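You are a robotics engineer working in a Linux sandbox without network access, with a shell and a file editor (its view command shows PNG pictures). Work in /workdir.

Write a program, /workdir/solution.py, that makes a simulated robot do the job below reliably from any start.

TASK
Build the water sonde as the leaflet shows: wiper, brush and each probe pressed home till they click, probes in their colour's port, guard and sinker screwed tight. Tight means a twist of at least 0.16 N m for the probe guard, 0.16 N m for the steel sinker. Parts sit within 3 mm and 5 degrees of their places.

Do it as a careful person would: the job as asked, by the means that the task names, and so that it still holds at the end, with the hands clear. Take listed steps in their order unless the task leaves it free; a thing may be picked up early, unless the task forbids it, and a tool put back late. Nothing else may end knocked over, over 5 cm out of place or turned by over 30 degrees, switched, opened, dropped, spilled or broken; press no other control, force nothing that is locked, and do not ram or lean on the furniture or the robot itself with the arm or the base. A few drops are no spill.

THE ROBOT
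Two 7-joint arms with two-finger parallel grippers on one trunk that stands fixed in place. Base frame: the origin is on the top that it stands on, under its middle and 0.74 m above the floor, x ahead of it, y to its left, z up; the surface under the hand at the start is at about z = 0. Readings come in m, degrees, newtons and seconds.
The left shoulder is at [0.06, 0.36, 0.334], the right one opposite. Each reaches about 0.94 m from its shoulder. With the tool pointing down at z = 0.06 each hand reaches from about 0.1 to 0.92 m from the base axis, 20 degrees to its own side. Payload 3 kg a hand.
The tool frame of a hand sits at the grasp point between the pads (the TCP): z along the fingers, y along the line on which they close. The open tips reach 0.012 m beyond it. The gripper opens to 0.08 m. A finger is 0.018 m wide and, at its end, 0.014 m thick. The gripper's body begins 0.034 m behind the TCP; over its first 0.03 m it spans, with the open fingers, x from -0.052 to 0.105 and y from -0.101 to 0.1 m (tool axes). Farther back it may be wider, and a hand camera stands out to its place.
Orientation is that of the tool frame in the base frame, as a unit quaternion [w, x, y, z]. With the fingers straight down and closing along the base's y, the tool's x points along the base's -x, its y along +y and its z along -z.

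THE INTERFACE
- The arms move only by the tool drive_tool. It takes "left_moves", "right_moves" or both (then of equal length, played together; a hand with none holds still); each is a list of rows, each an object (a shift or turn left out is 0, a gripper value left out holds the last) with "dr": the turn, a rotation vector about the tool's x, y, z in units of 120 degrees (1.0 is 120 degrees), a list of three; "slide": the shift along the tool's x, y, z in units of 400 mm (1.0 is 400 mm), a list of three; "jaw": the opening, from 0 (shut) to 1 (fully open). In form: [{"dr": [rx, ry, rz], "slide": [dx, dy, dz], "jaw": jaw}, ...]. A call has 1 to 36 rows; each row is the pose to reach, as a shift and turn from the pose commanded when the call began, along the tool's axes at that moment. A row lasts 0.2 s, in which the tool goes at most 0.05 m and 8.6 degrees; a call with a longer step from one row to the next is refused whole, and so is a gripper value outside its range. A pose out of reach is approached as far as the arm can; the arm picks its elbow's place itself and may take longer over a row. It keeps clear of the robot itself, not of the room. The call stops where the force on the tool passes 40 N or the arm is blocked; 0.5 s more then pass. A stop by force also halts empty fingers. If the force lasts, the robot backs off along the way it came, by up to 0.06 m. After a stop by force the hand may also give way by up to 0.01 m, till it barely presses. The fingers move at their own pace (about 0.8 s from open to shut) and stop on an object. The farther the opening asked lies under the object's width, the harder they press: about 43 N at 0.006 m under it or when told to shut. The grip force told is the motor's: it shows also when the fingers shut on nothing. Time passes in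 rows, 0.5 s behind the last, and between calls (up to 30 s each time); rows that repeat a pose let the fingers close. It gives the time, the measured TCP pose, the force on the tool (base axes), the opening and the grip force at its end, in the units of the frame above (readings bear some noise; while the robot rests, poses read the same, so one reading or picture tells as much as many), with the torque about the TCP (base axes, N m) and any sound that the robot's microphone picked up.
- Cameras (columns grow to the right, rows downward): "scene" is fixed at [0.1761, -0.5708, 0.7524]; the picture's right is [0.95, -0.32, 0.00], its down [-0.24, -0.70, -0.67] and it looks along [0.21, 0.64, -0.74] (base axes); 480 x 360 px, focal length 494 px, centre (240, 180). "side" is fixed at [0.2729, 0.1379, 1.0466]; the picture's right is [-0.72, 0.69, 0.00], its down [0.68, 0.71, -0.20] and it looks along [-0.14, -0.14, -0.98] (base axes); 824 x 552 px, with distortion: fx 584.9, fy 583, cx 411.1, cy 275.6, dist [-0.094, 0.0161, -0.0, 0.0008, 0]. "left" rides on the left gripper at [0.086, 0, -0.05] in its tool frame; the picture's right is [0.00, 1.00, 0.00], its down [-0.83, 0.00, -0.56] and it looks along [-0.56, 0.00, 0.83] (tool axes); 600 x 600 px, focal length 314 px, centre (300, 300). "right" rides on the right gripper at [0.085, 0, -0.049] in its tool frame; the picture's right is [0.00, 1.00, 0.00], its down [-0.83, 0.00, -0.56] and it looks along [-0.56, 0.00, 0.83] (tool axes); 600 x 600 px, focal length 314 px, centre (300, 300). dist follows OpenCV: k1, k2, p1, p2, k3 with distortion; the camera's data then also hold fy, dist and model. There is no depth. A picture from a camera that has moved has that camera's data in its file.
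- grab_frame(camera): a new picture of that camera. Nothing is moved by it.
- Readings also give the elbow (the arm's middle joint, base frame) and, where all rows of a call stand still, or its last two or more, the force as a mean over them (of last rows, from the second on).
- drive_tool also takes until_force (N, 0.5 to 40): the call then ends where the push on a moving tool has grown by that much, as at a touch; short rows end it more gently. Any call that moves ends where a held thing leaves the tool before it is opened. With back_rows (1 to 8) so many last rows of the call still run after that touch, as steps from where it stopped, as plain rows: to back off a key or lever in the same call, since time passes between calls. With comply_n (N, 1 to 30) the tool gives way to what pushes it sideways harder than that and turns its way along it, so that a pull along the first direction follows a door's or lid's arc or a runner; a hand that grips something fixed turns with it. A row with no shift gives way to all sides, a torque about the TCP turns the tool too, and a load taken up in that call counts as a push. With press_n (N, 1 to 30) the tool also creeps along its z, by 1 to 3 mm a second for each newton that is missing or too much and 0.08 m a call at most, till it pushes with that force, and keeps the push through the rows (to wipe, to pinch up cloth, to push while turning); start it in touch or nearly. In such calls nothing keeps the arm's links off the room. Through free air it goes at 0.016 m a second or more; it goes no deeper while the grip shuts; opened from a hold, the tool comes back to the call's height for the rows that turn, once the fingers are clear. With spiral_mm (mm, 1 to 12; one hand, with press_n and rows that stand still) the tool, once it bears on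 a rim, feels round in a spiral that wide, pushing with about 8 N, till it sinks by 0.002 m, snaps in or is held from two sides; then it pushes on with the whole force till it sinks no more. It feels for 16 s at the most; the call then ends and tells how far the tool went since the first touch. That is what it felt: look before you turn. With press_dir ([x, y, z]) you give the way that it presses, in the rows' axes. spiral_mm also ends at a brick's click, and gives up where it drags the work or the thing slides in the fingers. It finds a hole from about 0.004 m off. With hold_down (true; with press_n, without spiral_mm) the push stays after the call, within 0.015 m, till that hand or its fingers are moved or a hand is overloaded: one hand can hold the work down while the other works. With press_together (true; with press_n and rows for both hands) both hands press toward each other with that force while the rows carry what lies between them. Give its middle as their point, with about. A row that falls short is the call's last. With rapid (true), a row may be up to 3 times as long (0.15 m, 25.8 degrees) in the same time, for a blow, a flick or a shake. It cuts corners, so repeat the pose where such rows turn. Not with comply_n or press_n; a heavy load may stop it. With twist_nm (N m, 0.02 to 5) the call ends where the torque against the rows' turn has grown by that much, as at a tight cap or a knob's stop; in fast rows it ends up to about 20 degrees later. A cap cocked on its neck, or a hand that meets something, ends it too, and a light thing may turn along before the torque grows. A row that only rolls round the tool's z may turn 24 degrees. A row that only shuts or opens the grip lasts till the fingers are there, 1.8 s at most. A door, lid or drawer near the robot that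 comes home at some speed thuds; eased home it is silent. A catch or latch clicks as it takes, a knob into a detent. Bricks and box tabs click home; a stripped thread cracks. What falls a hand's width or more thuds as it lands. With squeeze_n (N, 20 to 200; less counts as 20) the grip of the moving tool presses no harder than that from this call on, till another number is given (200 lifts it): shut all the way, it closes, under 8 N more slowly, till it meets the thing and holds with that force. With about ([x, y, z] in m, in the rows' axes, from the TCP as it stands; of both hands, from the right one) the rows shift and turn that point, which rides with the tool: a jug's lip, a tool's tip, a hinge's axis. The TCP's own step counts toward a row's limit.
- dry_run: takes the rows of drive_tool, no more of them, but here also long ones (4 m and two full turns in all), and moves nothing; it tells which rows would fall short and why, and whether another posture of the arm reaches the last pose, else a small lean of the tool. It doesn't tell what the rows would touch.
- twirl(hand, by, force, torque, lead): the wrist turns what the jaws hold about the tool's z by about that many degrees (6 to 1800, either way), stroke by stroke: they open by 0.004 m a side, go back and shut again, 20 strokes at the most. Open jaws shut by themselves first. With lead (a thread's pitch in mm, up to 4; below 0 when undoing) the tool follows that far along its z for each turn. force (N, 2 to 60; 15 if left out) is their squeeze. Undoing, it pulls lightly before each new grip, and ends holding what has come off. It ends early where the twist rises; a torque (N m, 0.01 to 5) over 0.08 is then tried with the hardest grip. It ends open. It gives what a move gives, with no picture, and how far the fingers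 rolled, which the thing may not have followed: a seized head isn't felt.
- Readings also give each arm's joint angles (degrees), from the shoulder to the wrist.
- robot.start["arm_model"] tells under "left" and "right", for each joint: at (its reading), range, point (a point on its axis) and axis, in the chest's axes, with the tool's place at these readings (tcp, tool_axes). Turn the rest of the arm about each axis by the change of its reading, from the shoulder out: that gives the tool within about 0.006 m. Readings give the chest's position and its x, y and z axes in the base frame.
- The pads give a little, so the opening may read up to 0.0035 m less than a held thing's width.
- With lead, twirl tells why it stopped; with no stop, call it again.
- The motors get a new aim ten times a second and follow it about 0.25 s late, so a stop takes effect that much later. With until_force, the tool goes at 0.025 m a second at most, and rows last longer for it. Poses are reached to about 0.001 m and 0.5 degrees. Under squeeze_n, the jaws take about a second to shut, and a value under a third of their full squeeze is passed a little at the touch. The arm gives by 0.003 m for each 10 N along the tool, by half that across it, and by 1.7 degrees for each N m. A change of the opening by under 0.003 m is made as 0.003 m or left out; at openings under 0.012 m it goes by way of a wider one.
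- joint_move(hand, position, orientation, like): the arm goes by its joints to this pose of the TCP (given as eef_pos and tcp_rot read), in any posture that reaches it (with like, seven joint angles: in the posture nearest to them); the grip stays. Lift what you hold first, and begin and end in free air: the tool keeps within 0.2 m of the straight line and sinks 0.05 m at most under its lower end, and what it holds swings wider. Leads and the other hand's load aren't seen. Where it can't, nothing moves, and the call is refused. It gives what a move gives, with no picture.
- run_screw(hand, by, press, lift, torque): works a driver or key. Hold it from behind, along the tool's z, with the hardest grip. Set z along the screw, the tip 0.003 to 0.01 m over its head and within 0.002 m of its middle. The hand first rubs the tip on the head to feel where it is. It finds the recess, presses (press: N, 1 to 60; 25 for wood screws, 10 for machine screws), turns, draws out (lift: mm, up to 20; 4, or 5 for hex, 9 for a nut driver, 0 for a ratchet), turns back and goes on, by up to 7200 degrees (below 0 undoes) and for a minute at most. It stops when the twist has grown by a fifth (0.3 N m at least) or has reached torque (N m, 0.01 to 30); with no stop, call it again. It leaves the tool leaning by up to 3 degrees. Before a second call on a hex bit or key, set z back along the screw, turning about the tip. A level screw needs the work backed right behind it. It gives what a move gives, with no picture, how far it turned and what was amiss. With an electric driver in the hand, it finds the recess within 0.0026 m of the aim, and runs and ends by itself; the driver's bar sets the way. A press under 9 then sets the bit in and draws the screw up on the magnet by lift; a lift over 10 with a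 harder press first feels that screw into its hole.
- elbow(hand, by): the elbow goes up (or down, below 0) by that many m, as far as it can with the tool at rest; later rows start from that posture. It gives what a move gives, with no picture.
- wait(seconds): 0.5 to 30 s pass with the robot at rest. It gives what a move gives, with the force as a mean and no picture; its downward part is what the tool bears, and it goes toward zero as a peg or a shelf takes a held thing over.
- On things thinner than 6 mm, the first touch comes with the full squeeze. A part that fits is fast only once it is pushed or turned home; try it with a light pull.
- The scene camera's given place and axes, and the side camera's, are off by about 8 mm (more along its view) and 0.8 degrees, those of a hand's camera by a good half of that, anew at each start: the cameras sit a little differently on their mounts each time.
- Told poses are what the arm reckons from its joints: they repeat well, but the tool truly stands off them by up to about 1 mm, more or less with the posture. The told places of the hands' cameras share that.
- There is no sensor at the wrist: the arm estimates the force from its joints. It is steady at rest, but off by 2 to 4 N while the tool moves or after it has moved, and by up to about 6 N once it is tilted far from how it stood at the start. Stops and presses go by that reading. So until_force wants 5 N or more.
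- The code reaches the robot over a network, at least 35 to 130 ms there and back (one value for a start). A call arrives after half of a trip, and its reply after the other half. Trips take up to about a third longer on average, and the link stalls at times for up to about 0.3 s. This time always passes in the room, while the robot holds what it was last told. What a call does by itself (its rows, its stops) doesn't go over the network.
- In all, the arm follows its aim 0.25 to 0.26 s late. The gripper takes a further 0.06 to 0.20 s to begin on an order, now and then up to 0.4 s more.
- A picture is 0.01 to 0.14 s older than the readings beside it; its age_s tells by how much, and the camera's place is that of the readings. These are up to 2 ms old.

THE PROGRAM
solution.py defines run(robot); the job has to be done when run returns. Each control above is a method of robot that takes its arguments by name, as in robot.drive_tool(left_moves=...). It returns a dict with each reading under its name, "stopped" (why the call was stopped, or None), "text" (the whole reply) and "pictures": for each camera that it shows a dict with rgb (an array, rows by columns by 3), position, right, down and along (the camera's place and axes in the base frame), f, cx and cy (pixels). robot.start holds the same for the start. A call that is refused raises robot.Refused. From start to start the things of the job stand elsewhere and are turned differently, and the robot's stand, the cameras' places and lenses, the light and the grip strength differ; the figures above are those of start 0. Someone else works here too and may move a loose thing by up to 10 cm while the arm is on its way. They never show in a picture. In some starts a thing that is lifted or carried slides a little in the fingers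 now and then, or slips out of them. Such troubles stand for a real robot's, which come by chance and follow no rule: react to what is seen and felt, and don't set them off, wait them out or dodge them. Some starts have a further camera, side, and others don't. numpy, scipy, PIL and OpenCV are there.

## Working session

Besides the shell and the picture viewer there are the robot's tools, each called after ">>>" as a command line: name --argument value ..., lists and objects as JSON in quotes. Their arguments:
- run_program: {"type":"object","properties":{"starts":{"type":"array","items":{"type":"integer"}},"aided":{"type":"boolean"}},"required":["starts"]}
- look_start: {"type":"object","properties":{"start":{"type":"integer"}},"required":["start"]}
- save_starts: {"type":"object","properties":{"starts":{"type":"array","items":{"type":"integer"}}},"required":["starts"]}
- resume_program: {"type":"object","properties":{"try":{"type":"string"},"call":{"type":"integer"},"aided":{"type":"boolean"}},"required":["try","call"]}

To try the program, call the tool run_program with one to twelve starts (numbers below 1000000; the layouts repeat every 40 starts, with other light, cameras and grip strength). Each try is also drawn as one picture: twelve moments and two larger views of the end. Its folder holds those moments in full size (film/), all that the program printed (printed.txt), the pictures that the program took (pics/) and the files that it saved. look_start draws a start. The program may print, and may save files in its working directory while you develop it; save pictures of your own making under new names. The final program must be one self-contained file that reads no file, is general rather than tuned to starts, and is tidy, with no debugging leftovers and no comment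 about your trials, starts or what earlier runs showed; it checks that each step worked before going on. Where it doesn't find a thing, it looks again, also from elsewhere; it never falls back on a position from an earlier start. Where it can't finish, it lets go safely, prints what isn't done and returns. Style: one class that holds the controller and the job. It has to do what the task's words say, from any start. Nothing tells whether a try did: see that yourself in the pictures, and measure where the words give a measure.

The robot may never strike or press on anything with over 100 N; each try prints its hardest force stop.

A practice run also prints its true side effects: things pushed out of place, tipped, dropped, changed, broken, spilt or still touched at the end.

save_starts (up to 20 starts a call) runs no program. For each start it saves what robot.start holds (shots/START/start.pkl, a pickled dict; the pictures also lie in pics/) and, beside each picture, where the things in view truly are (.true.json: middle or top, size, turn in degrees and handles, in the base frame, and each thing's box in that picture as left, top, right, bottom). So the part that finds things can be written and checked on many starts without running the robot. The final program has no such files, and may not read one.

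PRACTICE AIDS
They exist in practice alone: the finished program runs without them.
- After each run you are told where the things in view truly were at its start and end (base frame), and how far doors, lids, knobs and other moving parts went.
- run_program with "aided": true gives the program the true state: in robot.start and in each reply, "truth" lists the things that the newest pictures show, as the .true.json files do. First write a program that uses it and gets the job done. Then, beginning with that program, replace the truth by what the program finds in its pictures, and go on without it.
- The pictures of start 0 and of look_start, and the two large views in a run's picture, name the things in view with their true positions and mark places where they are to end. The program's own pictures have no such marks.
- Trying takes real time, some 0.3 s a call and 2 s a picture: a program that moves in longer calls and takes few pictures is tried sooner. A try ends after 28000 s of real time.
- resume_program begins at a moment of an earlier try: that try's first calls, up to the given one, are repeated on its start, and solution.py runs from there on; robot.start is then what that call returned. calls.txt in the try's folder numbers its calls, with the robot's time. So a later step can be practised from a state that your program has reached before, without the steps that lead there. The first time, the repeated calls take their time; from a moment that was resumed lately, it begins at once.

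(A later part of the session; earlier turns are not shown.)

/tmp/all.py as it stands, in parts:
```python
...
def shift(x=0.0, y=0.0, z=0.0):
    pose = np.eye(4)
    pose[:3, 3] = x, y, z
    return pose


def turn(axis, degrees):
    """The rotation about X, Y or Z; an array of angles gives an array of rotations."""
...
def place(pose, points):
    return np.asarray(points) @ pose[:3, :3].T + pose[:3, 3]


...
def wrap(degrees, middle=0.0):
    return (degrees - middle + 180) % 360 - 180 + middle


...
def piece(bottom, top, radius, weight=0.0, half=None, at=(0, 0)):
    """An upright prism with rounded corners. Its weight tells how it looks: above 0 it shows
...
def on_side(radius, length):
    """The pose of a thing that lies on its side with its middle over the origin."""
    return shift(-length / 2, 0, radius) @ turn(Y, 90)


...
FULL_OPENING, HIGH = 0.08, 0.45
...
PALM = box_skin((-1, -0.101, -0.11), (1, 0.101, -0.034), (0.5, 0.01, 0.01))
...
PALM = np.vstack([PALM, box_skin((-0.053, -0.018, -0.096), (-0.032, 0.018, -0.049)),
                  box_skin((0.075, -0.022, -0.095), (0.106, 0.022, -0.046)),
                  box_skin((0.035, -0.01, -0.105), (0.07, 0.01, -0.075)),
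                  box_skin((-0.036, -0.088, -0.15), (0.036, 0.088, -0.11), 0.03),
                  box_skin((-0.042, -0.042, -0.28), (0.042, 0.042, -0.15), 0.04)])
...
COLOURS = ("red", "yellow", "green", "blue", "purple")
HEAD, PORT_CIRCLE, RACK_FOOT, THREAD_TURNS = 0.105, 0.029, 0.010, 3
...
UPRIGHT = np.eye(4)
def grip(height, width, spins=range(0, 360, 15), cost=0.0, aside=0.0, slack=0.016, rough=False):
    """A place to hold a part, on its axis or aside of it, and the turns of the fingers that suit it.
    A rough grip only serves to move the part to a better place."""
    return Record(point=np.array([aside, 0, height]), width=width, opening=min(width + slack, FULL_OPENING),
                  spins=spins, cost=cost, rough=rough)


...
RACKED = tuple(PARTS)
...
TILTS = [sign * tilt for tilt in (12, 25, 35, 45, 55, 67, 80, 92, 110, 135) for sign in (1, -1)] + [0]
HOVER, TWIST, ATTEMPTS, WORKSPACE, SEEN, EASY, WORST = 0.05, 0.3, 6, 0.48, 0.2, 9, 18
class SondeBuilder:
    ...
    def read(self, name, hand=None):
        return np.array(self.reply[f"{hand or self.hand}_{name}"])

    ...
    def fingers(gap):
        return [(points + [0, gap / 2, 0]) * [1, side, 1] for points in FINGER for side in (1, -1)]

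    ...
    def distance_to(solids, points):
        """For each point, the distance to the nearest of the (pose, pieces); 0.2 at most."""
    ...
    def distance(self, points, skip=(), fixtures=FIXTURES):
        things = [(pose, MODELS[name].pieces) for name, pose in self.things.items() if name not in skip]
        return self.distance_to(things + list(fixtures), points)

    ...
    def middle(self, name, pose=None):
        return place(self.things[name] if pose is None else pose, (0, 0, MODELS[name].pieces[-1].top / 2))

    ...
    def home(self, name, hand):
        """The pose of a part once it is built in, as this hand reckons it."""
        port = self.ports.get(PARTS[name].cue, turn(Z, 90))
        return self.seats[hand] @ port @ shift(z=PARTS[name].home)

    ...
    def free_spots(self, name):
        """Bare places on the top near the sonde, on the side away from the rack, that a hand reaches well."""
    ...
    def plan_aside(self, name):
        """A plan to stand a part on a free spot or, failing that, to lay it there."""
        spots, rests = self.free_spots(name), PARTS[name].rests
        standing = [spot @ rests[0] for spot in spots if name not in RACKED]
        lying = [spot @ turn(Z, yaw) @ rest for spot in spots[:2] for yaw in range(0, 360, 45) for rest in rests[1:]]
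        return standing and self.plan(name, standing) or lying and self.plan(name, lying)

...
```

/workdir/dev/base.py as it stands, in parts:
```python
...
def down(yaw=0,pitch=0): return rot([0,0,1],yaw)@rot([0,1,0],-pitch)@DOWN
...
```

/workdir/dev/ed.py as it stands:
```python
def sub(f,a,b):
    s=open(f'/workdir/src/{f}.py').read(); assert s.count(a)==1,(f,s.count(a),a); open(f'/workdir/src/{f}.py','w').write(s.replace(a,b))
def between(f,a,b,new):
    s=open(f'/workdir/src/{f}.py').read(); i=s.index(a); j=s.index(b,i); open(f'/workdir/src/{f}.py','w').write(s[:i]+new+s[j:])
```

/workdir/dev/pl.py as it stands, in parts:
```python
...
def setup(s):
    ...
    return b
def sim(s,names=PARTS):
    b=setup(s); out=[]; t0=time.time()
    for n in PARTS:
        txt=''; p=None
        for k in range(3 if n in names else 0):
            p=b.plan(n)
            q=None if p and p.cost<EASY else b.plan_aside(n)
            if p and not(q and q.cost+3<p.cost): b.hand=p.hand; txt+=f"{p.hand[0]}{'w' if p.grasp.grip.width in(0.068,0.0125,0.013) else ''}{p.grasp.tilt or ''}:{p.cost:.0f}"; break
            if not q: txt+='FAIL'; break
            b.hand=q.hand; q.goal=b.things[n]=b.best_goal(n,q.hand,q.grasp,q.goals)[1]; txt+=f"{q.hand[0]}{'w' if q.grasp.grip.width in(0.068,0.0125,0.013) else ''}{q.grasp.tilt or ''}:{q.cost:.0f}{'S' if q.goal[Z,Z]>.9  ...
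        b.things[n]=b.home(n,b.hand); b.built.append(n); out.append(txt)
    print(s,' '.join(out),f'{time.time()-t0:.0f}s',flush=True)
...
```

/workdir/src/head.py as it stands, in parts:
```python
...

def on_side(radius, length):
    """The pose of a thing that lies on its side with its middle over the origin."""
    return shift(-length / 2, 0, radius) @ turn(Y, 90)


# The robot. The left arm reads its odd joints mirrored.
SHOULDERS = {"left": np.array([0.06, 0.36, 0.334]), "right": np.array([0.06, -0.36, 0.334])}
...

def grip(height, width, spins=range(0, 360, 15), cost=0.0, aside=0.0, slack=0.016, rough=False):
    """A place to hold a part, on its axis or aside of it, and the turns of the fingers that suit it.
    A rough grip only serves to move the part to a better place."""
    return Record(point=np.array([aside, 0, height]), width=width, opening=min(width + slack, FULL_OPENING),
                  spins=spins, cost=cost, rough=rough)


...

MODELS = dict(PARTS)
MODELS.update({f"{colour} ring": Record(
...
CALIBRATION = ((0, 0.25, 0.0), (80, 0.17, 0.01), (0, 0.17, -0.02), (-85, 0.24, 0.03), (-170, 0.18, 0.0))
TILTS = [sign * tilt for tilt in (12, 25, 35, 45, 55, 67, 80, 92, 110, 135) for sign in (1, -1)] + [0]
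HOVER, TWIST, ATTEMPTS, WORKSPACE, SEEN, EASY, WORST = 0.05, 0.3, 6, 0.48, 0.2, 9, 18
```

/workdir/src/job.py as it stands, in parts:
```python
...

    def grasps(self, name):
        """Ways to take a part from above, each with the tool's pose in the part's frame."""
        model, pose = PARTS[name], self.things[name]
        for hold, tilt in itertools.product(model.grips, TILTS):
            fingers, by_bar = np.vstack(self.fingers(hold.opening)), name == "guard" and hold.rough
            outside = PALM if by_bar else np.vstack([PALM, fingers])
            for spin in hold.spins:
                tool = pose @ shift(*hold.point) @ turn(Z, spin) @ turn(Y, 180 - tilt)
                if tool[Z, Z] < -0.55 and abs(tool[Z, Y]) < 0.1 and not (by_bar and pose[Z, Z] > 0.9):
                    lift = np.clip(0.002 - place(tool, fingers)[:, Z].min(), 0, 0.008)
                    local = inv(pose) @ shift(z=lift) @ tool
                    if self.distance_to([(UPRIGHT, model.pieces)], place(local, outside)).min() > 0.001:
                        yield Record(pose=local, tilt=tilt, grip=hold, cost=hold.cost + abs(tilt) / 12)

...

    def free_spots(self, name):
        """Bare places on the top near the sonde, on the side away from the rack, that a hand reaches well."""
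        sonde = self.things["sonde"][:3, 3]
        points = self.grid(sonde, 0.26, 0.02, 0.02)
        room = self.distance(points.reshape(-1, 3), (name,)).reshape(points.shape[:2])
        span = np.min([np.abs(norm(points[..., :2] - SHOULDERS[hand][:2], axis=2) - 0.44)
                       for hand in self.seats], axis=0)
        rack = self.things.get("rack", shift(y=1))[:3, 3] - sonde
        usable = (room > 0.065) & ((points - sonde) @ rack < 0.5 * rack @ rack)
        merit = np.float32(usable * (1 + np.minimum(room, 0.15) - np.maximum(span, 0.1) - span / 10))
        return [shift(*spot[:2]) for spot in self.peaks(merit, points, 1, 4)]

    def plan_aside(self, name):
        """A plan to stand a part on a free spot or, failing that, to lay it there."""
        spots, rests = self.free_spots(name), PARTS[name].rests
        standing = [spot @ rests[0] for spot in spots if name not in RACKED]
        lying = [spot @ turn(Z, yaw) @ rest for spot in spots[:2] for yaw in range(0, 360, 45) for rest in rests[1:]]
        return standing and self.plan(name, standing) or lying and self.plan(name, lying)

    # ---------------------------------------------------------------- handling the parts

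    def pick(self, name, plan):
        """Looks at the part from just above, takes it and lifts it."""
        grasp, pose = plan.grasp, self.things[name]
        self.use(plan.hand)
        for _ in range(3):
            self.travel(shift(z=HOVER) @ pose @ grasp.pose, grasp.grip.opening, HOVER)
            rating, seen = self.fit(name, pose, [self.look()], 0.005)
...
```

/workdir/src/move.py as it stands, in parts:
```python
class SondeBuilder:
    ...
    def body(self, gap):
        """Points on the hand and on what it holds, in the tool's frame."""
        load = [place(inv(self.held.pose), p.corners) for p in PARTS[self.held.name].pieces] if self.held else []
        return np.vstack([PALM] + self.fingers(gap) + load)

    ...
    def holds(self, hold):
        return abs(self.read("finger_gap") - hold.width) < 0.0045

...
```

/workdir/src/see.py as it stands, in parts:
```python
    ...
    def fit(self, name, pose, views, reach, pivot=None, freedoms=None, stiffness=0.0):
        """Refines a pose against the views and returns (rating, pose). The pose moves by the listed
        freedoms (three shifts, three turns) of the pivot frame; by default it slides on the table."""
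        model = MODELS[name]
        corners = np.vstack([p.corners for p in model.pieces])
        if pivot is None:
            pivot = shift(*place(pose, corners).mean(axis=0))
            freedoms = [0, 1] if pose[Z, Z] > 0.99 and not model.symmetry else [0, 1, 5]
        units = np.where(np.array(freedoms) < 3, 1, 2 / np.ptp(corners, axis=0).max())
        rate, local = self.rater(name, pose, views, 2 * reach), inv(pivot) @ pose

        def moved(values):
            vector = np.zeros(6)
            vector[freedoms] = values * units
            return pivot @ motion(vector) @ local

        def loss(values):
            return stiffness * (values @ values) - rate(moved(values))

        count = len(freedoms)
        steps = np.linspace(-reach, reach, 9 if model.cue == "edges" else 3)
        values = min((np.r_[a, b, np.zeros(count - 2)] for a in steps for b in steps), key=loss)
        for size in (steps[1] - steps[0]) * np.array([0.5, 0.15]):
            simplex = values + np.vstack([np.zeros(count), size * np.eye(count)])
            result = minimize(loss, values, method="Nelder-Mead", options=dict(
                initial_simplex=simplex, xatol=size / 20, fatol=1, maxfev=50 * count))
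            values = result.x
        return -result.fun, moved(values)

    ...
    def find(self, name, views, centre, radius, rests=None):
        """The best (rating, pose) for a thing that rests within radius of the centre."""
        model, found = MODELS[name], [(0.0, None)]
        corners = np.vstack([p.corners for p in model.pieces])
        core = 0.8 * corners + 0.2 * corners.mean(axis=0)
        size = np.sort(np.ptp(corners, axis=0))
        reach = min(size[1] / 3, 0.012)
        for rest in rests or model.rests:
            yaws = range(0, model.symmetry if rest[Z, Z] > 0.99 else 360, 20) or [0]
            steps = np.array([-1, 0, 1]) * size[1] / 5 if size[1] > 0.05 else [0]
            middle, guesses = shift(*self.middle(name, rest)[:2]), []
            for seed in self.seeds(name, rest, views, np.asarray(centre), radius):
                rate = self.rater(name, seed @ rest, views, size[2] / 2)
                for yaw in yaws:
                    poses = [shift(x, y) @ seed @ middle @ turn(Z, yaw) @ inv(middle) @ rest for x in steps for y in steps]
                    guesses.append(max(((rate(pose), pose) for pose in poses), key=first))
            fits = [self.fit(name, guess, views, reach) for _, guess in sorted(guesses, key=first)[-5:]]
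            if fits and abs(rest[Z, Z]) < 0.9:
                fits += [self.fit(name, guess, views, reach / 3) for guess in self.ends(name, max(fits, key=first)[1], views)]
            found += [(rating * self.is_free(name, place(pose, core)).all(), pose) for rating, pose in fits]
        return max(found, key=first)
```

```bash
cd /workdir/dev && cat > t5.py <<'EOF'
from pl import *
for s in (29,22):
    b=setup(s)
    for n in RACKED: b.things[n]=b.home(n,'right'); b.built.append(n)
    pose=b.things['brush']; out=[]
    for aside in(-0.028,-0.022,0,0.022,0.028):
      for spin in range(0,360,5):
        k=abs(wrap(2*spin)/2)
        if k>65 and not(k>=80 and aside==0): continue
        for tilt in(-45,-35,-25,-12,-6,0,6,12,25,35,45):
            gap=0.08 if k>=80 else 0.012/np.cos(np.radians(k))+0.018*np.tan(np.radians(k))+0.01
            tool=pose@shift(aside,0,0.0145)@turn(Z,spin)@turn(Y,180-tilt); P=place(tool,np.vstack([PALM]+b.fingers(gap)))
            if P[:,2].min()<0.0005: continue
            out.append((round(b.distance(P,('brush',)).min()*1e3,1),aside,spin,tilt,round(gap,3)))
    print(s,sorted(out)[::-1][:14])
EOF
python t5.py
```

```text
29 [(np.float64(13.5), -0.022, 65, 0, np.float64(0.077)), (np.float64(13.5), -0.028, 65, 0, np.float64(0.077)), (np.float64(11.5), 0, 65, 6, np.float64(0.077)), (np.float64(8.8), 0, 65, 0, np.float64(0.077)), (np.float64(8.5), -0.028, 65, -6, np.float64(0.077)), (np.float64(8.3), 0, 60, 0, np.float64(0.065)), (np.float64(8.0), -0.028, 60, -6, np.float64(0.065)), (np.float64(7.9), -0.028, 55, -6, np.float64(0.057)), (np.float64(7.4), -0.022, 60, 0, np.float64(0.065)), (np.float64(7.0), -0.022, 65, -6, np.float64(0.077)), (np.float64(6.6), 0, 60, 6, np.float64(0.065)), (np.float64(6.6), -0.022, 60, -6, np.float64(0.065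)), (np.float64(6.6), -0.028, 60, 0, np.float64(0.065)), (np.float64(6.5), 0.022, 65, 6, np.float64(0.077))]
22 [(np.float64(6.5), 0.028, 235, 12, np.float64(0.057)), (np.float64(6.3), 0.022, 245, 12, np.float64(0.077)), (np.float64(6.3), 0.022, 240, 12, np.float64(0.065)), (np.float64(4.9), 0.028, 245, 6, np.float64(0.077)), (np.float64(4.9), 0.028, 235, 25, np.float64(0.057)), (np.float64(4.7), 0.022, 235, 12, np.float64(0.057)), (np.float64(4.6), 0.028, 240, 12, np.float64(0.065)), (np.float64(4.6), 0.028, 230, 12, np.float64(0.05)), (np.float64(4.5), 0.028, 245, 12, np.float64(0.077)), (np.float64(4.5), 0.028, 230, 25, np.float64(0.05)), (np.float64(4.4), 0.028, 240, 6, np.float64(0.065)), (np.float64(3.7), 0.028, 0, -35, np.float64(0.022)), (np.float64(3.6), 0.028, 235, 6, np.float64(0.057)), (np.float64(3.6), 0.028, 225, 25, np.float64(0.045))]
```

```bash
cd /workdir/dev && cat > e1.py <<'EOF'
from ed import *
between('head','def on_side(radius','# The robot. The left','''def corners_of(pieces):
    return np.vstack([p.corners for p in pieces])


def resting(pieces, attitude):
    """The pose of a thing that lies on the top in this attitude, with its middle over the origin."""
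    corners = place(attitude, corners_of(pieces))
    return shift(*-corners.mean(axis=0)[:2], -corners[:, Z].min()) @ attitude


def slant(tool):
    """How far a tool is from pointing straight down."""
    return np.degrees(np.arccos(np.clip(-tool[Z, Z], -1, 1)))


''')
between('head','def grip(height','MODELS = dict(PARTS)','''def grip(height, width, spins=range(0, 360, 15), cost=0.0, aside=(0, 0), slack=0.016, rough=False):
    """A place to hold a part, on its axis or aside of it, and the turns of the fingers that suit it.
    A rough grip only serves to move the part to a better place."""
    return Record(point=np.array([*aside, height]), width=width, opening=min(width + slack, FULL_OPENING),
                  spins=spins, cost=cost, rough=rough)


def part(cue, pieces, attitudes, grips, home, entry, lead=0.0, symmetry=0, stand=0.0):
    """attitudes: the ways it can lie, first on its side; home: height of its foot when built in; entry: how
    far above that it meets its seat; lead: its thread's pitch; symmetry: 0 if it is round."""
    rests = [shift(z=stand)] + [resting(pieces, attitude) for attitude in attitudes]
    return Record(cue=cue, pieces=pieces, rests=rests, grips=grips, home=home, entry=entry,
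                  lead=lead, symmetry=symmetry)


PARTS = {"wiper": part(
    "edges", [piece(0, 0.012, 0.004), piece(0.012, 0.074, 0.0075, 1), piece(0.074, 0.084, 0.003, 1)],
    [turn(Y, 90)], [grip(0.062, 0.015), grip(0.070, 0.015, cost=1), grip(0.04, 0.015, cost=2, rough=True)],
    0.093, 0.012, stand=RACK_FOOT)}
PARTS.update({f"{colour} probe": part(
    colour, [piece(0, 0.012, 0.004, -1), piece(0.012, 0.016, 0.007, -1), piece(0.016, 0.064, 0.007, 1),
             piece(0.064, 0.071, 0.007, -1), piece(0.071, 0.074, 0.0055, -1)],
    [turn(Y, 90)], [grip(0.056, 0.014), grip(0.066, 0.014, cost=1)]
    + [grip(height, 0.014, cost=2, rough=True) for height in (0.04, 0.02)], 0.093, 0.012, stand=RACK_FOOT)
    for colour in COLOURS})
RACKED = tuple(PARTS)
PARTS["brush"] = part(
    "orange", [piece(0, 0.006, 0.001, -1, (0.033, 0.004)), piece(0.006, 0.015, 0.001, 1, (0.034, 0.006)),
               piece(0.006, 0.0155, 0.007, 1)],
    [turn(X, 90), turn(X, 180)],
    [grip(0.0145, 0.014, (0, 180)), grip(0.0145, 0.068, (90, 270), 2), grip(0.008, 0.068, (90, 270), 2, rough=True)]
    + [grip(height, 0.013, (-skew, skew, 180 - skew, 180 + skew), 3 + skew / 20, (x, 0), 0.016 + skew / 1100, True)
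       for height in (0.0145, 0.006) for x in (-0.022, 0, 0.022) for skew in (0, 25, 45, 60)],
    0.168, 0.009, symmetry=180)
PARTS["guard"] = part(
    "dark", [piece(0, 0.020, 0.0425, 0.7), piece(0.020, 0.095, 0.0425, 0.25), piece(0.095, 0.101, 0.0425, 1),
             piece(0.101, 0.119, 0.016, 2), piece(0.119, 0.131, 0.004)],
    [turn(Y, 90), turn(Y, 143)],
    [grip(0.118, 0.0315)] + [grip(height, 0.0125, (0, 180), 3, (-0.038, 0), rough=True) for height in (0.04, 0.072)]
    + [grip(0.004, 0.004, (0, 180), 0, (0, y), 0.022, True) for y in (-0.04, 0.04)],
    0.0955, 0.0095, lead=0.0015)
PARTS["sinker"] = part(
    "edges", [piece(0, 0.02, 0.021, 1), piece(0.0199, 0.02, 0.021, 1), piece(0.0219, 0.022, 0.019, 1)],
    [turn(Y, 90), turn(Y, 180)],
    [grip(0.016, 0.042), grip(0.022, 0.042, cost=1.5), grip(0.007, 0.042, rough=True)], 0.214, 0.0125, lead=0.00125)
DELIVERED = {"guard": 1, "brush": 0, "sinker": 0}

''')
sub('head','TILTS = [sign * tilt for tilt in (12, 25, 35, 45, 55, 67, 80, 92, 110, 135) for sign in (1, -1)] + [0]',
 'TILTS = [sign * tilt for tilt in (12, 25, 35, 45, 55, 67, 80, 92, 110, 130, 140, 152, 165) for sign in (1, -1)] + [0]')
sub('head','ATTEMPTS, WORKSPACE, SEEN, EASY, WORST = 0.05, 0.3, 6,','ATTEMPTS, WORKSPACE, SEEN, EASY, WORST = 0.05, 0.3, 10,')
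sub('move','''        return abs(self.read("finger_gap") - hold.width) < 0.0045''','''        gap = self.read("finger_gap")
        return gap > 0.001 and abs(gap - hold.width) < 0.0045''')
sub('move','''        load = [place(inv(self.held.pose), p.corners) for p in PARTS[self.held.name].pieces] if self.held else []''',
'''        load = [place(inv(self.held.pose), corners_of(PARTS[self.held.name].pieces))] if self.held else []''')
between('job','    def grasps(self','    def free_spots(self','''    def grasps(self, name, pose, goal):
        """Ways to take a part from above and turn it to the goal's attitude, cheapest first,
        each with the tool's pose in the part's frame."""
        model, found = PARTS[name], []
        for hold, tilt in itertools.product(model.grips, TILTS):
            fingers, in_cage = np.vstack(self.fingers(hold.opening)), name == "guard" and hold.rough
            outside = PALM if in_cage else np.vstack([PALM, fingers])
            for spin in set(np.mod(hold.spins, 360)):
                tool = pose @ shift(*hold.point) @ turn(Z, spin) @ turn(Y, 180 - tilt)
                askew = abs(tool[Z, Y])
                if slant(tool) < 57 and askew < 0.6 and not (in_cage and pose[Z, Z] > 0.9):
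                    lift = np.clip(0.002 - place(tool, fingers)[:, Z].min(), 0, 0.009)
                    local = inv(pose) @ shift(z=lift) @ tool
                    final = slant(self.rolled(name, goal, local) @ local)
                    if final < 100 and self.distance_to([(UPRIGHT, model.pieces)], place(local, outside)).min() > 0.001:
                        found.append(Record(pose=local, tilt=tilt, grip=hold, cost=hold.cost + final / 12 + 5 * askew))
        return sorted(found, key=lambda grasp: grasp.cost)

    @staticmethod
    def rolled(name, pose, grasp):
        """A part's pose rolled about its axis, as its symmetry allows, so that the tool points down the most."""
        poses = pose @ turn(Z, np.arange(0, 360, PARTS[name].symmetry or 5))
        return poses[(poses @ grasp)[:, Z, Z].argmin()]

    def best_goal(self, name, hand, grasp, goals):
        """The easiest of some (cost, pose) goals for this grasp, turned as the part's symmetry allows. Where the hand
        would be too low, a part that is only set down may be let go a little early."""
        model, options, fingers = PARTS[name], [], np.vstack(self.fingers(grasp.grip.width + 0.008))
        for cost, goal in goals:
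            spins = range(0, 360, 30 if len(goals) > 1 else model.symmetry or 9)
            poses = goal @ turn(Z, np.array(spins)) if goal[Z, Z] > 0.9 else [self.rolled(name, goal, grasp.pose)]
            for tool in np.array(poses) @ grasp.pose:
                if place(tool, np.vstack([PALM, fingers]))[:, Z].min() < 0.002:
                    tool = min(tool @ turn(Y, 12), tool @ turn(Y, -12), key=slant)
                    tool = shift(z=np.clip(0.002 - place(tool, np.vstack([PALM, fingers]))[:, Z].min(), 0, 0.01)) @ tool
                effort = self.effort(hand, tool, grasp.grip.width + 0.006, name)
                options.append((cost + effort, tool @ inv(grasp.pose)))
        return min(options, key=first)

    def plan(self, name, goals=None):
        """The easiest hand and grasp to take a part to one of the goals, or else home; None if all are bad."""
        pose, best, goal_costs = self.things[name], Record(cost=WORST + len(self.failures), grasp=None), {}
        if not goals and pose[Z, Z] < 0.9 and name not in RACKED:
            return None
        for grasp, hand in itertools.product(self.grasps(name, pose, goals[0][1] if goals else UPRIGHT), self.seats):
            if not goals and (grasp.grip.rough or name == "guard" and grasp.tilt):
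                continue
            cost, kind = grasp.cost + 0.7 * (hand != self.hand), (hand, id(grasp.grip), grasp.tilt)
            if cost + goal_costs.get(kind, 0) < best.cost:
                cost += self.effort(hand, pose @ grasp.pose, grasp.grip.opening, name)
                if cost < best.cost and kind not in goal_costs:
                    goal_costs[kind] = self.best_goal(name, hand, grasp, goals or [(0, self.home(name, hand))])[0]
                if cost + goal_costs.get(kind, 0) < best.cost:
                    best = Record(cost=cost + goal_costs[kind], hand=hand, grasp=grasp, goals=goals)
        return best if best.grasp else None

''')
between('job','    def plan_aside(self','    # ---------------------------------------------------------------- handling','''    def plan_aside(self, name):
        """A plan to stand a part on a free spot or, failing that, to lay it where it is then easy to take."""
        spots, (upright, side, *_) = self.free_spots(name), PARTS[name].rests
        plan = spots and name not in RACKED and self.plan(name, [(0, spot @ upright) for spot in spots])
        if plan and plan.cost < EASY + 3:
            return plan
        grasps = [grasp for grasp in self.grasps(name, side, upright) if name == "brush" or not grasp.grip.rough][:16]
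        goals = [(min(grasp.cost + self.effort(hand, pose @ grasp.pose, grasp.grip.opening, name)
                      for grasp in grasps for hand in self.seats), pose)
                 for pose in (spot @ turn(Z, yaw) @ side for spot in spots for yaw in range(0, 360, 45))]
        goals = [(cost - min(map(first, goals)), pose) for cost, pose in goals if cost < WORST]
        laid = goals and self.plan(name, goals)
        return laid if laid and not (plan and plan.cost < laid.cost + 4) else plan

''')
sub('see','''        corners = np.vstack([p.corners for p in model.pieces])
        if pivot is None:''','''        corners = corners_of(model.pieces)
        if pivot is None:''')
sub('see','freedoms = [0, 1] if pose[Z, Z] > 0.99 and','freedoms = [0, 1] if abs(pose[Z, Z]) > 0.99 and')
sub('see','''        corners = np.vstack([p.corners for p in model.pieces])
        core =''','''        corners = corners_of(model.pieces)
        core =''')
sub('see','model.symmetry if rest[Z, Z] > 0.99','model.symmetry if abs(rest[Z, Z]) > 0.99')
EOF
PYTHONPATH=. python e1.py && python - <<'EOF'
import re
s=open('pl.py').read()
s=s.replace("def sim(s,names=PARTS):","""def tag(p): return f"{p.hand[0]}{'w' if p.grasp.grip.width==0.068 else 'x' if p.grasp.grip.rough else ''}{p.grasp.tilt or ''}{'~' if p.grasp.cost>p.grasp.grip.cost+abs(p.grasp.tilt)/12+0.5 else ''}:{p.cost:.0f}"
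def steps(b,n):
    txt=''
    for k in range(4):
        p=b.plan(n)
        q=None if p and p.cost<EASY else b.plan_aside(n)
        if p and not(q and q.cost+3<p.cost): b.hand=p.hand; return txt+tag(p)
        if not q: return txt+'FAIL'
        b.hand=q.hand; g=b.best_goal(n,q.hand,q.grasp,q.goals)[1]; r=PARTS[n].rests[int(g[Z,Z]<.9)]
        b.things[n]=min((shift(*b.middle(n,g)[:2])@turn(Z,y)@r for y in range(0,360,5)),key=lambda p:norm((p-g)[:3,X if n=='brush' else Z])); txt+=tag(q)+f"{'S' if g[Z,Z]>.9 else 'L'}>"
    return txt+'LOOP'
def sim(s,names=PARTS):""")
i=s.index("        txt=''; p=None"); j=s.index("        b.things[n]=b.home")
s=s[:i]+"        txt=steps(b,n) if n in names else ''\n"+s[j:]
s=s.replace("sim(s)\n","sim(s,DELIVERED)\n")
open('pl.py','w').write(s)
EOF
(python pl.py $(seq 0 19) > /tmp/a.txt & python pl.py $(seq 20 39) > /tmp/b.txt; wait; paste /tmp/a.txt /tmp/b.txt | tr -s ' ' | column -t -s$'\t')
```

```text
bash: column: command not found
```

```bash
paste /tmp/a.txt /tmp/b.txt | tr -s ' ' | expand -t 70
```

```text
0 l:4 l45:5S>l:1 l12:8 5s                                             20 l:4 r80:9S>r:2 r-25:5 7s
1 lw12:7 r35:8S>r:1 l:4 5s                                            21 r:3 rx45:9S>l:2 l:2 6s
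2 r-12:5 rx55:10S>l:2 l12:3 5s                                        22 rx12:13S>r-25:8 r35:5S>l:2 l:2 14s
3 r:4 r45:5S>l:2 l:2 4s                                               23 lw:6 rx45:10S>r:1 r-12:3 6s
4 l:4 l35~:8S>l:1 l:2 3s                                              24 r:3 rx-80:11S>r:1 l25:7 6s
5 rw:5 l80:10S>l:1 l:2 4s                                             25 l:4 l45~:9S>l:2 l:2 4s
6 l:5 r45~:9S>l:2 l:7 5s                                              26 rw:5 l35:5S>l:1 l:2 3s
7 r:4 l67:9S>l:1 l:3 4s                                               27 l:4 r35:6S>r:1 l:3 4s
8 l:4 lx-92:6L>r35~:6S>l:2 l:4 9s                                     28 r:3 l45:6S>l:1 l:2 3s
9 rw-25:6 r35:6S>r:4 r12:4 4s                                         29 rx:9S>rw12:5 lx-92:7L>r35:6S>r:2 l:3 13s
10 r:3 r67:7S>r:2 l:4 4s                                              30 l:5 l67:7S>l:1 l12:5 4s
11 rw:6 r67:8S>r:1 r:2 4s                                             31 rw:6 l67~:12S>l:2 l:2 4s
12 r:4 r55:6S>l:3 l:3 4s                                              32 r:3 l35~:7S>l:1 l:2 3s
13 r:5 lx92:5L>l35:4S>l:1 l12:6 6s                                    33 rw12:6 lx-92:7L>r35:6S>r:2 r12:3 9s
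14 rw-25:7 r35:4S>r:4 r-12:4 4s                                       34 l:4 l35:6S>l:1 l:2 4s
15 r:3 r55~:8S>l:2 l:2 4s                                             35 r:4 lx92:5L>r35:4S>r:2 r:3 7s
16 r:4 r35:4S>l:2 l:2 3s                                              36 lw:6 r35:4S>l:2 l:3 3s
17 r:4 l80:10S>l:1 l:3 3s                                             37 r:3 rx55:9S>r:1 l:3 5s
18 rw:6 l80:9S>l:1 l:2 4s                                             38 l:5 lx-35:8S>l:2 l:3 8s
19 rw12:6 lx92:6L>r35:5S>l:2 l:2 8s                                   39 r:4 r35:4S>l:2 l:2 4s
```

```bash
cd /workdir && ls && wc -l src/*.py && cat src/head.py
```

```text
dev
mk.sh
mont.py
pics
rs.sh
runs
shots
solution.py
src
start0
tab.py
  212 src/head.py
  482 src/job.py
  251 src/move.py
  273 src/see.py
 1218 total
"""Builds the water sonde: wiper, five probes, brush, guard and sinker, in the leaflet's order.

The hand cameras find every thing by matching a model of it, and calibrate themselves on the
sonde's port rings. Each part is looked at again just before it is taken and while it is held,
is seated by touch, and is checked by its click, its height or its twist.
Poses are 4x4 matrices in the base frame; lengths are in metres and angles in degrees.
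"""

import itertools
from contextlib import suppress
from operator import itemgetter
from types import SimpleNamespace as Record

import cv2
import numpy as np
from numpy.linalg import inv, norm
from scipy.optimize import least_squares, linear_sum_assignment, minimize
from scipy.spatial.transform import Rotation, Slerp

X, Y, Z = range(3)
first = itemgetter(0)


def shift(x=0.0, y=0.0, z=0.0):
    pose = np.eye(4)
    pose[:3, 3] = x, y, z
    return pose


def turn(axis, degrees):
    """The rotation about X, Y or Z; an array of angles gives an array of rotations."""
    angle = np.radians(degrees)
    i, j = (axis + 1) % 3, (axis + 2) % 3
    pose = np.zeros(np.shape(angle) + (4, 4)) + np.eye(4)
    pose[..., i, i] = pose[..., j, j] = np.cos(angle)
    pose[..., j, i], pose[..., i, j] = np.sin(angle), -np.sin(angle)
    return pose


def motion(vector):
    """The pose made of a shift and a rotation vector in radians."""
    pose = shift(*vector[:3])
    pose[:3, :3] = cv2.Rodrigues(np.array(vector[3:], float))[0]
    return pose


def spin_of(pose):
    return Rotation.from_matrix(pose[:3, :3]).as_rotvec(degrees=True)


def place(pose, points):
    return np.asarray(points) @ pose[:3, :3].T + pose[:3, 3]


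def bearing(vector):
    return np.degrees(np.arctan2(vector[1], vector[0]))


def wrap(degrees, middle=0.0):
    return (degrees - middle + 180) % 360 - 180 + middle


def pointing(position, yaw, tilt=0.0):
    """A tool pose with the fingers down, tipped by tilt away from the hand's camera."""
    return shift(*position) @ turn(Z, yaw) @ turn(Y, 180 - tilt)


def apart(pose, other):
    """How far one pose is from another, as a length and an angle."""
    change = inv(pose) @ other
    return norm(change[:3, 3]), norm(spin_of(change))


def piece(bottom, top, radius, weight=0.0, half=None, at=(0, 0)):
    """An upright prism with rounded corners. Its weight tells how it looks: above 0 it shows
    the thing's cue, below 0 it does not, 0 leaves that open, and None is never drawn."""
    half = np.array(half or (radius, radius))
    angles = np.radians(np.arange(7.5, 360, 15))
    around = np.c_[np.cos(angles), np.sin(angles)]
    rim = np.sign(around) * (half - radius) + radius * around + at
    corners = np.vstack([np.c_[rim, np.full(len(rim), z)] for z in (bottom, top)])
    return Record(bottom=bottom, top=top, radius=radius, half=half, at=at, weight=weight, corners=corners)


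def box_skin(low, high, spacing=0.014):
    """Points spread over the faces of a box."""
    axes = map(np.linspace, low, high, (np.subtract(high, low) / spacing).astype(int) + 2)
    points = np.array(list(itertools.product(*axes)))
    return points[(np.isclose(points, low) | np.isclose(points, high)).any(axis=1)]


def finger_skin(outline):
    """Points spread over a stretch of a finger that has this outline in the tool's y and z."""
    edges = np.linspace(outline, np.roll(outline, 1, axis=0), 4, endpoint=False).reshape(-1, 2)
    return np.array([(x, y, z) for x in (-0.009, 0, 0.009) for y, z in edges])


def corners_of(pieces):
    return np.vstack([p.corners for p in pieces])


def resting(pieces, attitude):
    """The pose of a thing that lies on the top in this attitude, with its middle over the origin."""
    corners = place(attitude, corners_of(pieces))
    return shift(*-corners.mean(axis=0)[:2], -corners[:, Z].min()) @ attitude


def slant(tool):
    """How far a tool is from pointing straight down."""
    return np.degrees(np.arccos(np.clip(-tool[Z, Z], -1, 1)))


# The robot. The left arm reads its odd joints mirrored.
SHOULDERS = {"left": np.array([0.06, 0.36, 0.334]), "right": np.array([0.06, -0.36, 0.334])}
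MIRROR = {"left": np.array([-1, 1, -1, 1, -1, 1, -1]), "right": np.ones(7)}
UPPER_ARM, FOREARM, WRIST = np.array([[0.0825, 0, 0.316], [-0.0825, 0, 0.384], [-0.088, 0, 0.207]])
LIMITS = np.array([[-164, 164], [-99, 99], [-164, 164], [6, 174], [-164, 164], [-33, 179], [-209, 119]])
PARKED = np.array([35, -40, -57, 115, -33, 88, 0])
STROKE = {"left": (95, -190), "right": (-190, 95)}
FULL_OPENING, HIGH = 0.08, 0.45
FINGER = [finger_skin([(0, 0.010), (0.015, 0.010), (0.015, -0.006), (0, -0.006)]),
          finger_skin([(0.008, -0.006), (0.016, -0.006), (0.027, -0.022), (0.013, -0.022)]),
          finger_skin([(0.013, -0.022), (0.027, -0.022), (0.027, -0.036), (0.006, -0.036), (0.006, -0.029)])]
PALM = box_skin((-1, -0.101, -0.11), (1, 0.101, -0.034), (0.5, 0.01, 0.01))
PALM[:, X] *= 0.011 - 0.2 * PALM[:, Z]
PALM = np.vstack([PALM, box_skin((-0.053, -0.018, -0.096), (-0.032, 0.018, -0.049)),
                  box_skin((0.075, -0.022, -0.095), (0.106, 0.022, -0.046)),
                  box_skin((0.035, -0.01, -0.105), (0.07, 0.01, -0.075)),
                  box_skin((-0.036, -0.088, -0.15), (0.036, 0.088, -0.11), 0.03),
                  box_skin((-0.042, -0.042, -0.28), (0.042, 0.042, -0.15), 0.04)])
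FIXTURES = [(shift(), [piece(0, 0.05, 0.048), piece(0.04, 0.1, 0.005, half=(0.07, 0.028)),
                       piece(0, 1.2, 0.01, half=(0.035, 0.025))])]
FIXTURES += [(shift(*shoulder[:2]), [piece(0, 0.42, 0.075), piece(0, 0.02, 0.02, half=(0.09, 0.095), at=(-0.06, 0))])
             for shoulder in SHOULDERS.values()]
BERTH = [piece(0, 0.42, 0.08), piece(0, 0.16, 0.095), piece(0, 0.04, 0.04, half=(0.11, 0.115), at=(-0.06, 0))]
KEEP_OUT = {hand: FIXTURES[:1] + [(shift(*shoulder[:2]), BERTH) for shoulder in SHOULDERS.values()]
            + [(shift(*SHOULDERS[idle][:2]) @ turn(Z, PARKED[0] * MIRROR[idle][0]),
                [piece(0, 0.5, 0.085, half=(0.085, 0.155))])]
            for hand, idle in itertools.permutations(SHOULDERS)}

# The job. A part's origin is the middle of its foot, and z is up once it is built in.
HUES = {"red": (2, 0.3), "yellow": (42, 0.25), "green": (133, 0.12), "blue": (224, 0.3), "purple": (272, 0.12),
        "orange": (18, 0.35)}
COLOURS = ("red", "yellow", "green", "blue", "purple")
HEAD, PORT_CIRCLE, RACK_FOOT, THREAD_TURNS = 0.105, 0.029, 0.010, 3
RACK_CELLS = np.array([(x, y, RACK_FOOT) for x in (-0.05, 0, 0.05) for y in (-0.025, 0.025)])
UPRIGHT = np.eye(4)


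def grip(height, width, spins=range(0, 360, 15), cost=0.0, aside=(0, 0), slack=0.016, rough=False):
    """A place to hold a part, on its axis or aside of it, and the turns of the fingers that suit it.
    A rough grip only serves to move the part to a better place."""
    return Record(point=np.array([*aside, height]), width=width, opening=min(width + slack, FULL_OPENING),
                  spins=spins, cost=cost, rough=rough)


def part(cue, pieces, attitudes, grips, home, entry, lead=0.0, symmetry=0, stand=0.0):
    """attitudes: the ways it can lie, first on its side; home: height of its foot when built in; entry: how
    far above that it meets its seat; lead: its thread's pitch; symmetry: 0 if it is round."""
    rests = [shift(z=stand)] + [resting(pieces, attitude) for attitude in attitudes]
    return Record(cue=cue, pieces=pieces, rests=rests, grips=grips, home=home, entry=entry,
                  lead=lead, symmetry=symmetry)


PARTS = {"wiper": part(
    "edges", [piece(0, 0.012, 0.004), piece(0.012, 0.074, 0.0075, 1), piece(0.074, 0.084, 0.003, 1)],
    [turn(Y, 90)], [grip(0.062, 0.015), grip(0.070, 0.015, cost=1), grip(0.04, 0.015, cost=2, rough=True)],
    0.093, 0.012, stand=RACK_FOOT)}
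PARTS.update({f"{colour} probe": part(
    colour, [piece(0, 0.012, 0.004, -1), piece(0.012, 0.016, 0.007, -1), piece(0.016, 0.064, 0.007, 1),
             piece(0.064, 0.071, 0.007, -1), piece(0.071, 0.074, 0.0055, -1)],
    [turn(Y, 90)], [grip(0.056, 0.014), grip(0.066, 0.014, cost=1)]
    + [grip(height, 0.014, cost=2, rough=True) for height in (0.04, 0.02)], 0.093, 0.012, stand=RACK_FOOT)
    for colour in COLOURS})
RACKED = tuple(PARTS)
PARTS["brush"] = part(
    "orange", [piece(0, 0.006, 0.001, -1, (0.033, 0.004)), piece(0.006, 0.015, 0.001, 1, (0.034, 0.006)),
               piece(0.006, 0.0155, 0.007, 1)],
    [turn(X, 90), turn(X, 180)],
    [grip(0.0145, 0.014, (0, 180)), grip(0.0145, 0.068, (90, 270), 2), grip(0.008, 0.068, (90, 270), 2, rough=True)]
    + [grip(height, 0.013, (-skew, skew, 180 - skew, 180 + skew), 3 + skew / 20, (x, 0), 0.016 + skew / 1100, True)
       for height in (0.0145, 0.006) for x in (-0.022, 0, 0.022) for skew in (0, 25, 45, 60)],
    0.168, 0.009, symmetry=180)
PARTS["guard"] = part(
    "dark", [piece(0, 0.020, 0.0425, 0.7), piece(0.020, 0.095, 0.0425, 0.25), piece(0.095, 0.101, 0.0425, 1),
             piece(0.101, 0.119, 0.016, 2), piece(0.119, 0.131, 0.004)],
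    [turn(Y, 90), turn(Y, 143)],
    [grip(0.118, 0.0315)] + [grip(height, 0.0125, (0, 180), 3, (-0.038, 0), rough=True) for height in (0.04, 0.072)]
    + [grip(0.004, 0.004, (0, 180), 0, (0, y), 0.022, True) for y in (-0.04, 0.04)],
    0.0955, 0.0095, lead=0.0015)
PARTS["sinker"] = part(
    "edges", [piece(0, 0.02, 0.021, 1), piece(0.0199, 0.02, 0.021, 1), piece(0.0219, 0.022, 0.019, 1)],
    [turn(Y, 90), turn(Y, 180)],
    [grip(0.016, 0.042), grip(0.022, 0.042, cost=1.5), grip(0.007, 0.042, rough=True)], 0.214, 0.0125, lead=0.00125)
DELIVERED = {"guard": 1, "brush": 0, "sinker": 0}

MODELS = dict(PARTS)
MODELS.update({f"{colour} ring": Record(
    cue=colour, pieces=[piece(0, 0.0001, 0.008, 1), piece(0.0001, 0.0002, 0.005, -1)],
    rests=[shift(z=HEAD)], symmetry=0) for colour in COLOURS})
MODELS["sonde"] = Record(pieces=[piece(0, 0.006, 0.001, half=(0.06, 0.07)), piece(0.006, 0.035, 0.05),
                                 piece(0.006, 0.035, 0.002, None, (0.012, 0.018), (0.057, -0.007)),
                                 piece(0.035, HEAD, 0.039)])
MODELS["rack"] = Record(pieces=[piece(0, 0.022, 0.001, half=(0.075, 0.05))])
MODELS["leaflet"] = Record(
    cue="cream", pieces=[piece(0, 0.305, 0.001, 1, (0.002, 0.21))], rests=[turn(Y, 30)], symmetry=360)
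MODELS["easel"] = Record(pieces=[piece(0, 0.05 * k, 0.001, None, (0.195 - 0.029 * k, 0.21)) for k in range(1, 6)])

SURVEY = {"left": (0.22, 0.0), "right": (-0.5, -0.26, -0.02)}
CALIBRATION = ((0, 0.25, 0.0), (80, 0.17, 0.01), (0, 0.17, -0.02), (-85, 0.24, 0.03), (-170, 0.18, 0.0))
TILTS = [sign * tilt for tilt in (12, 25, 35, 45, 55, 67, 80, 92, 110, 130, 140, 152, 165) for sign in (1, -1)] + [0]
HOVER, TWIST, ATTEMPTS, WORKSPACE, SEEN, EASY, WORST = 0.05, 0.3, 10, 0.48, 0.2, 9, 18
```

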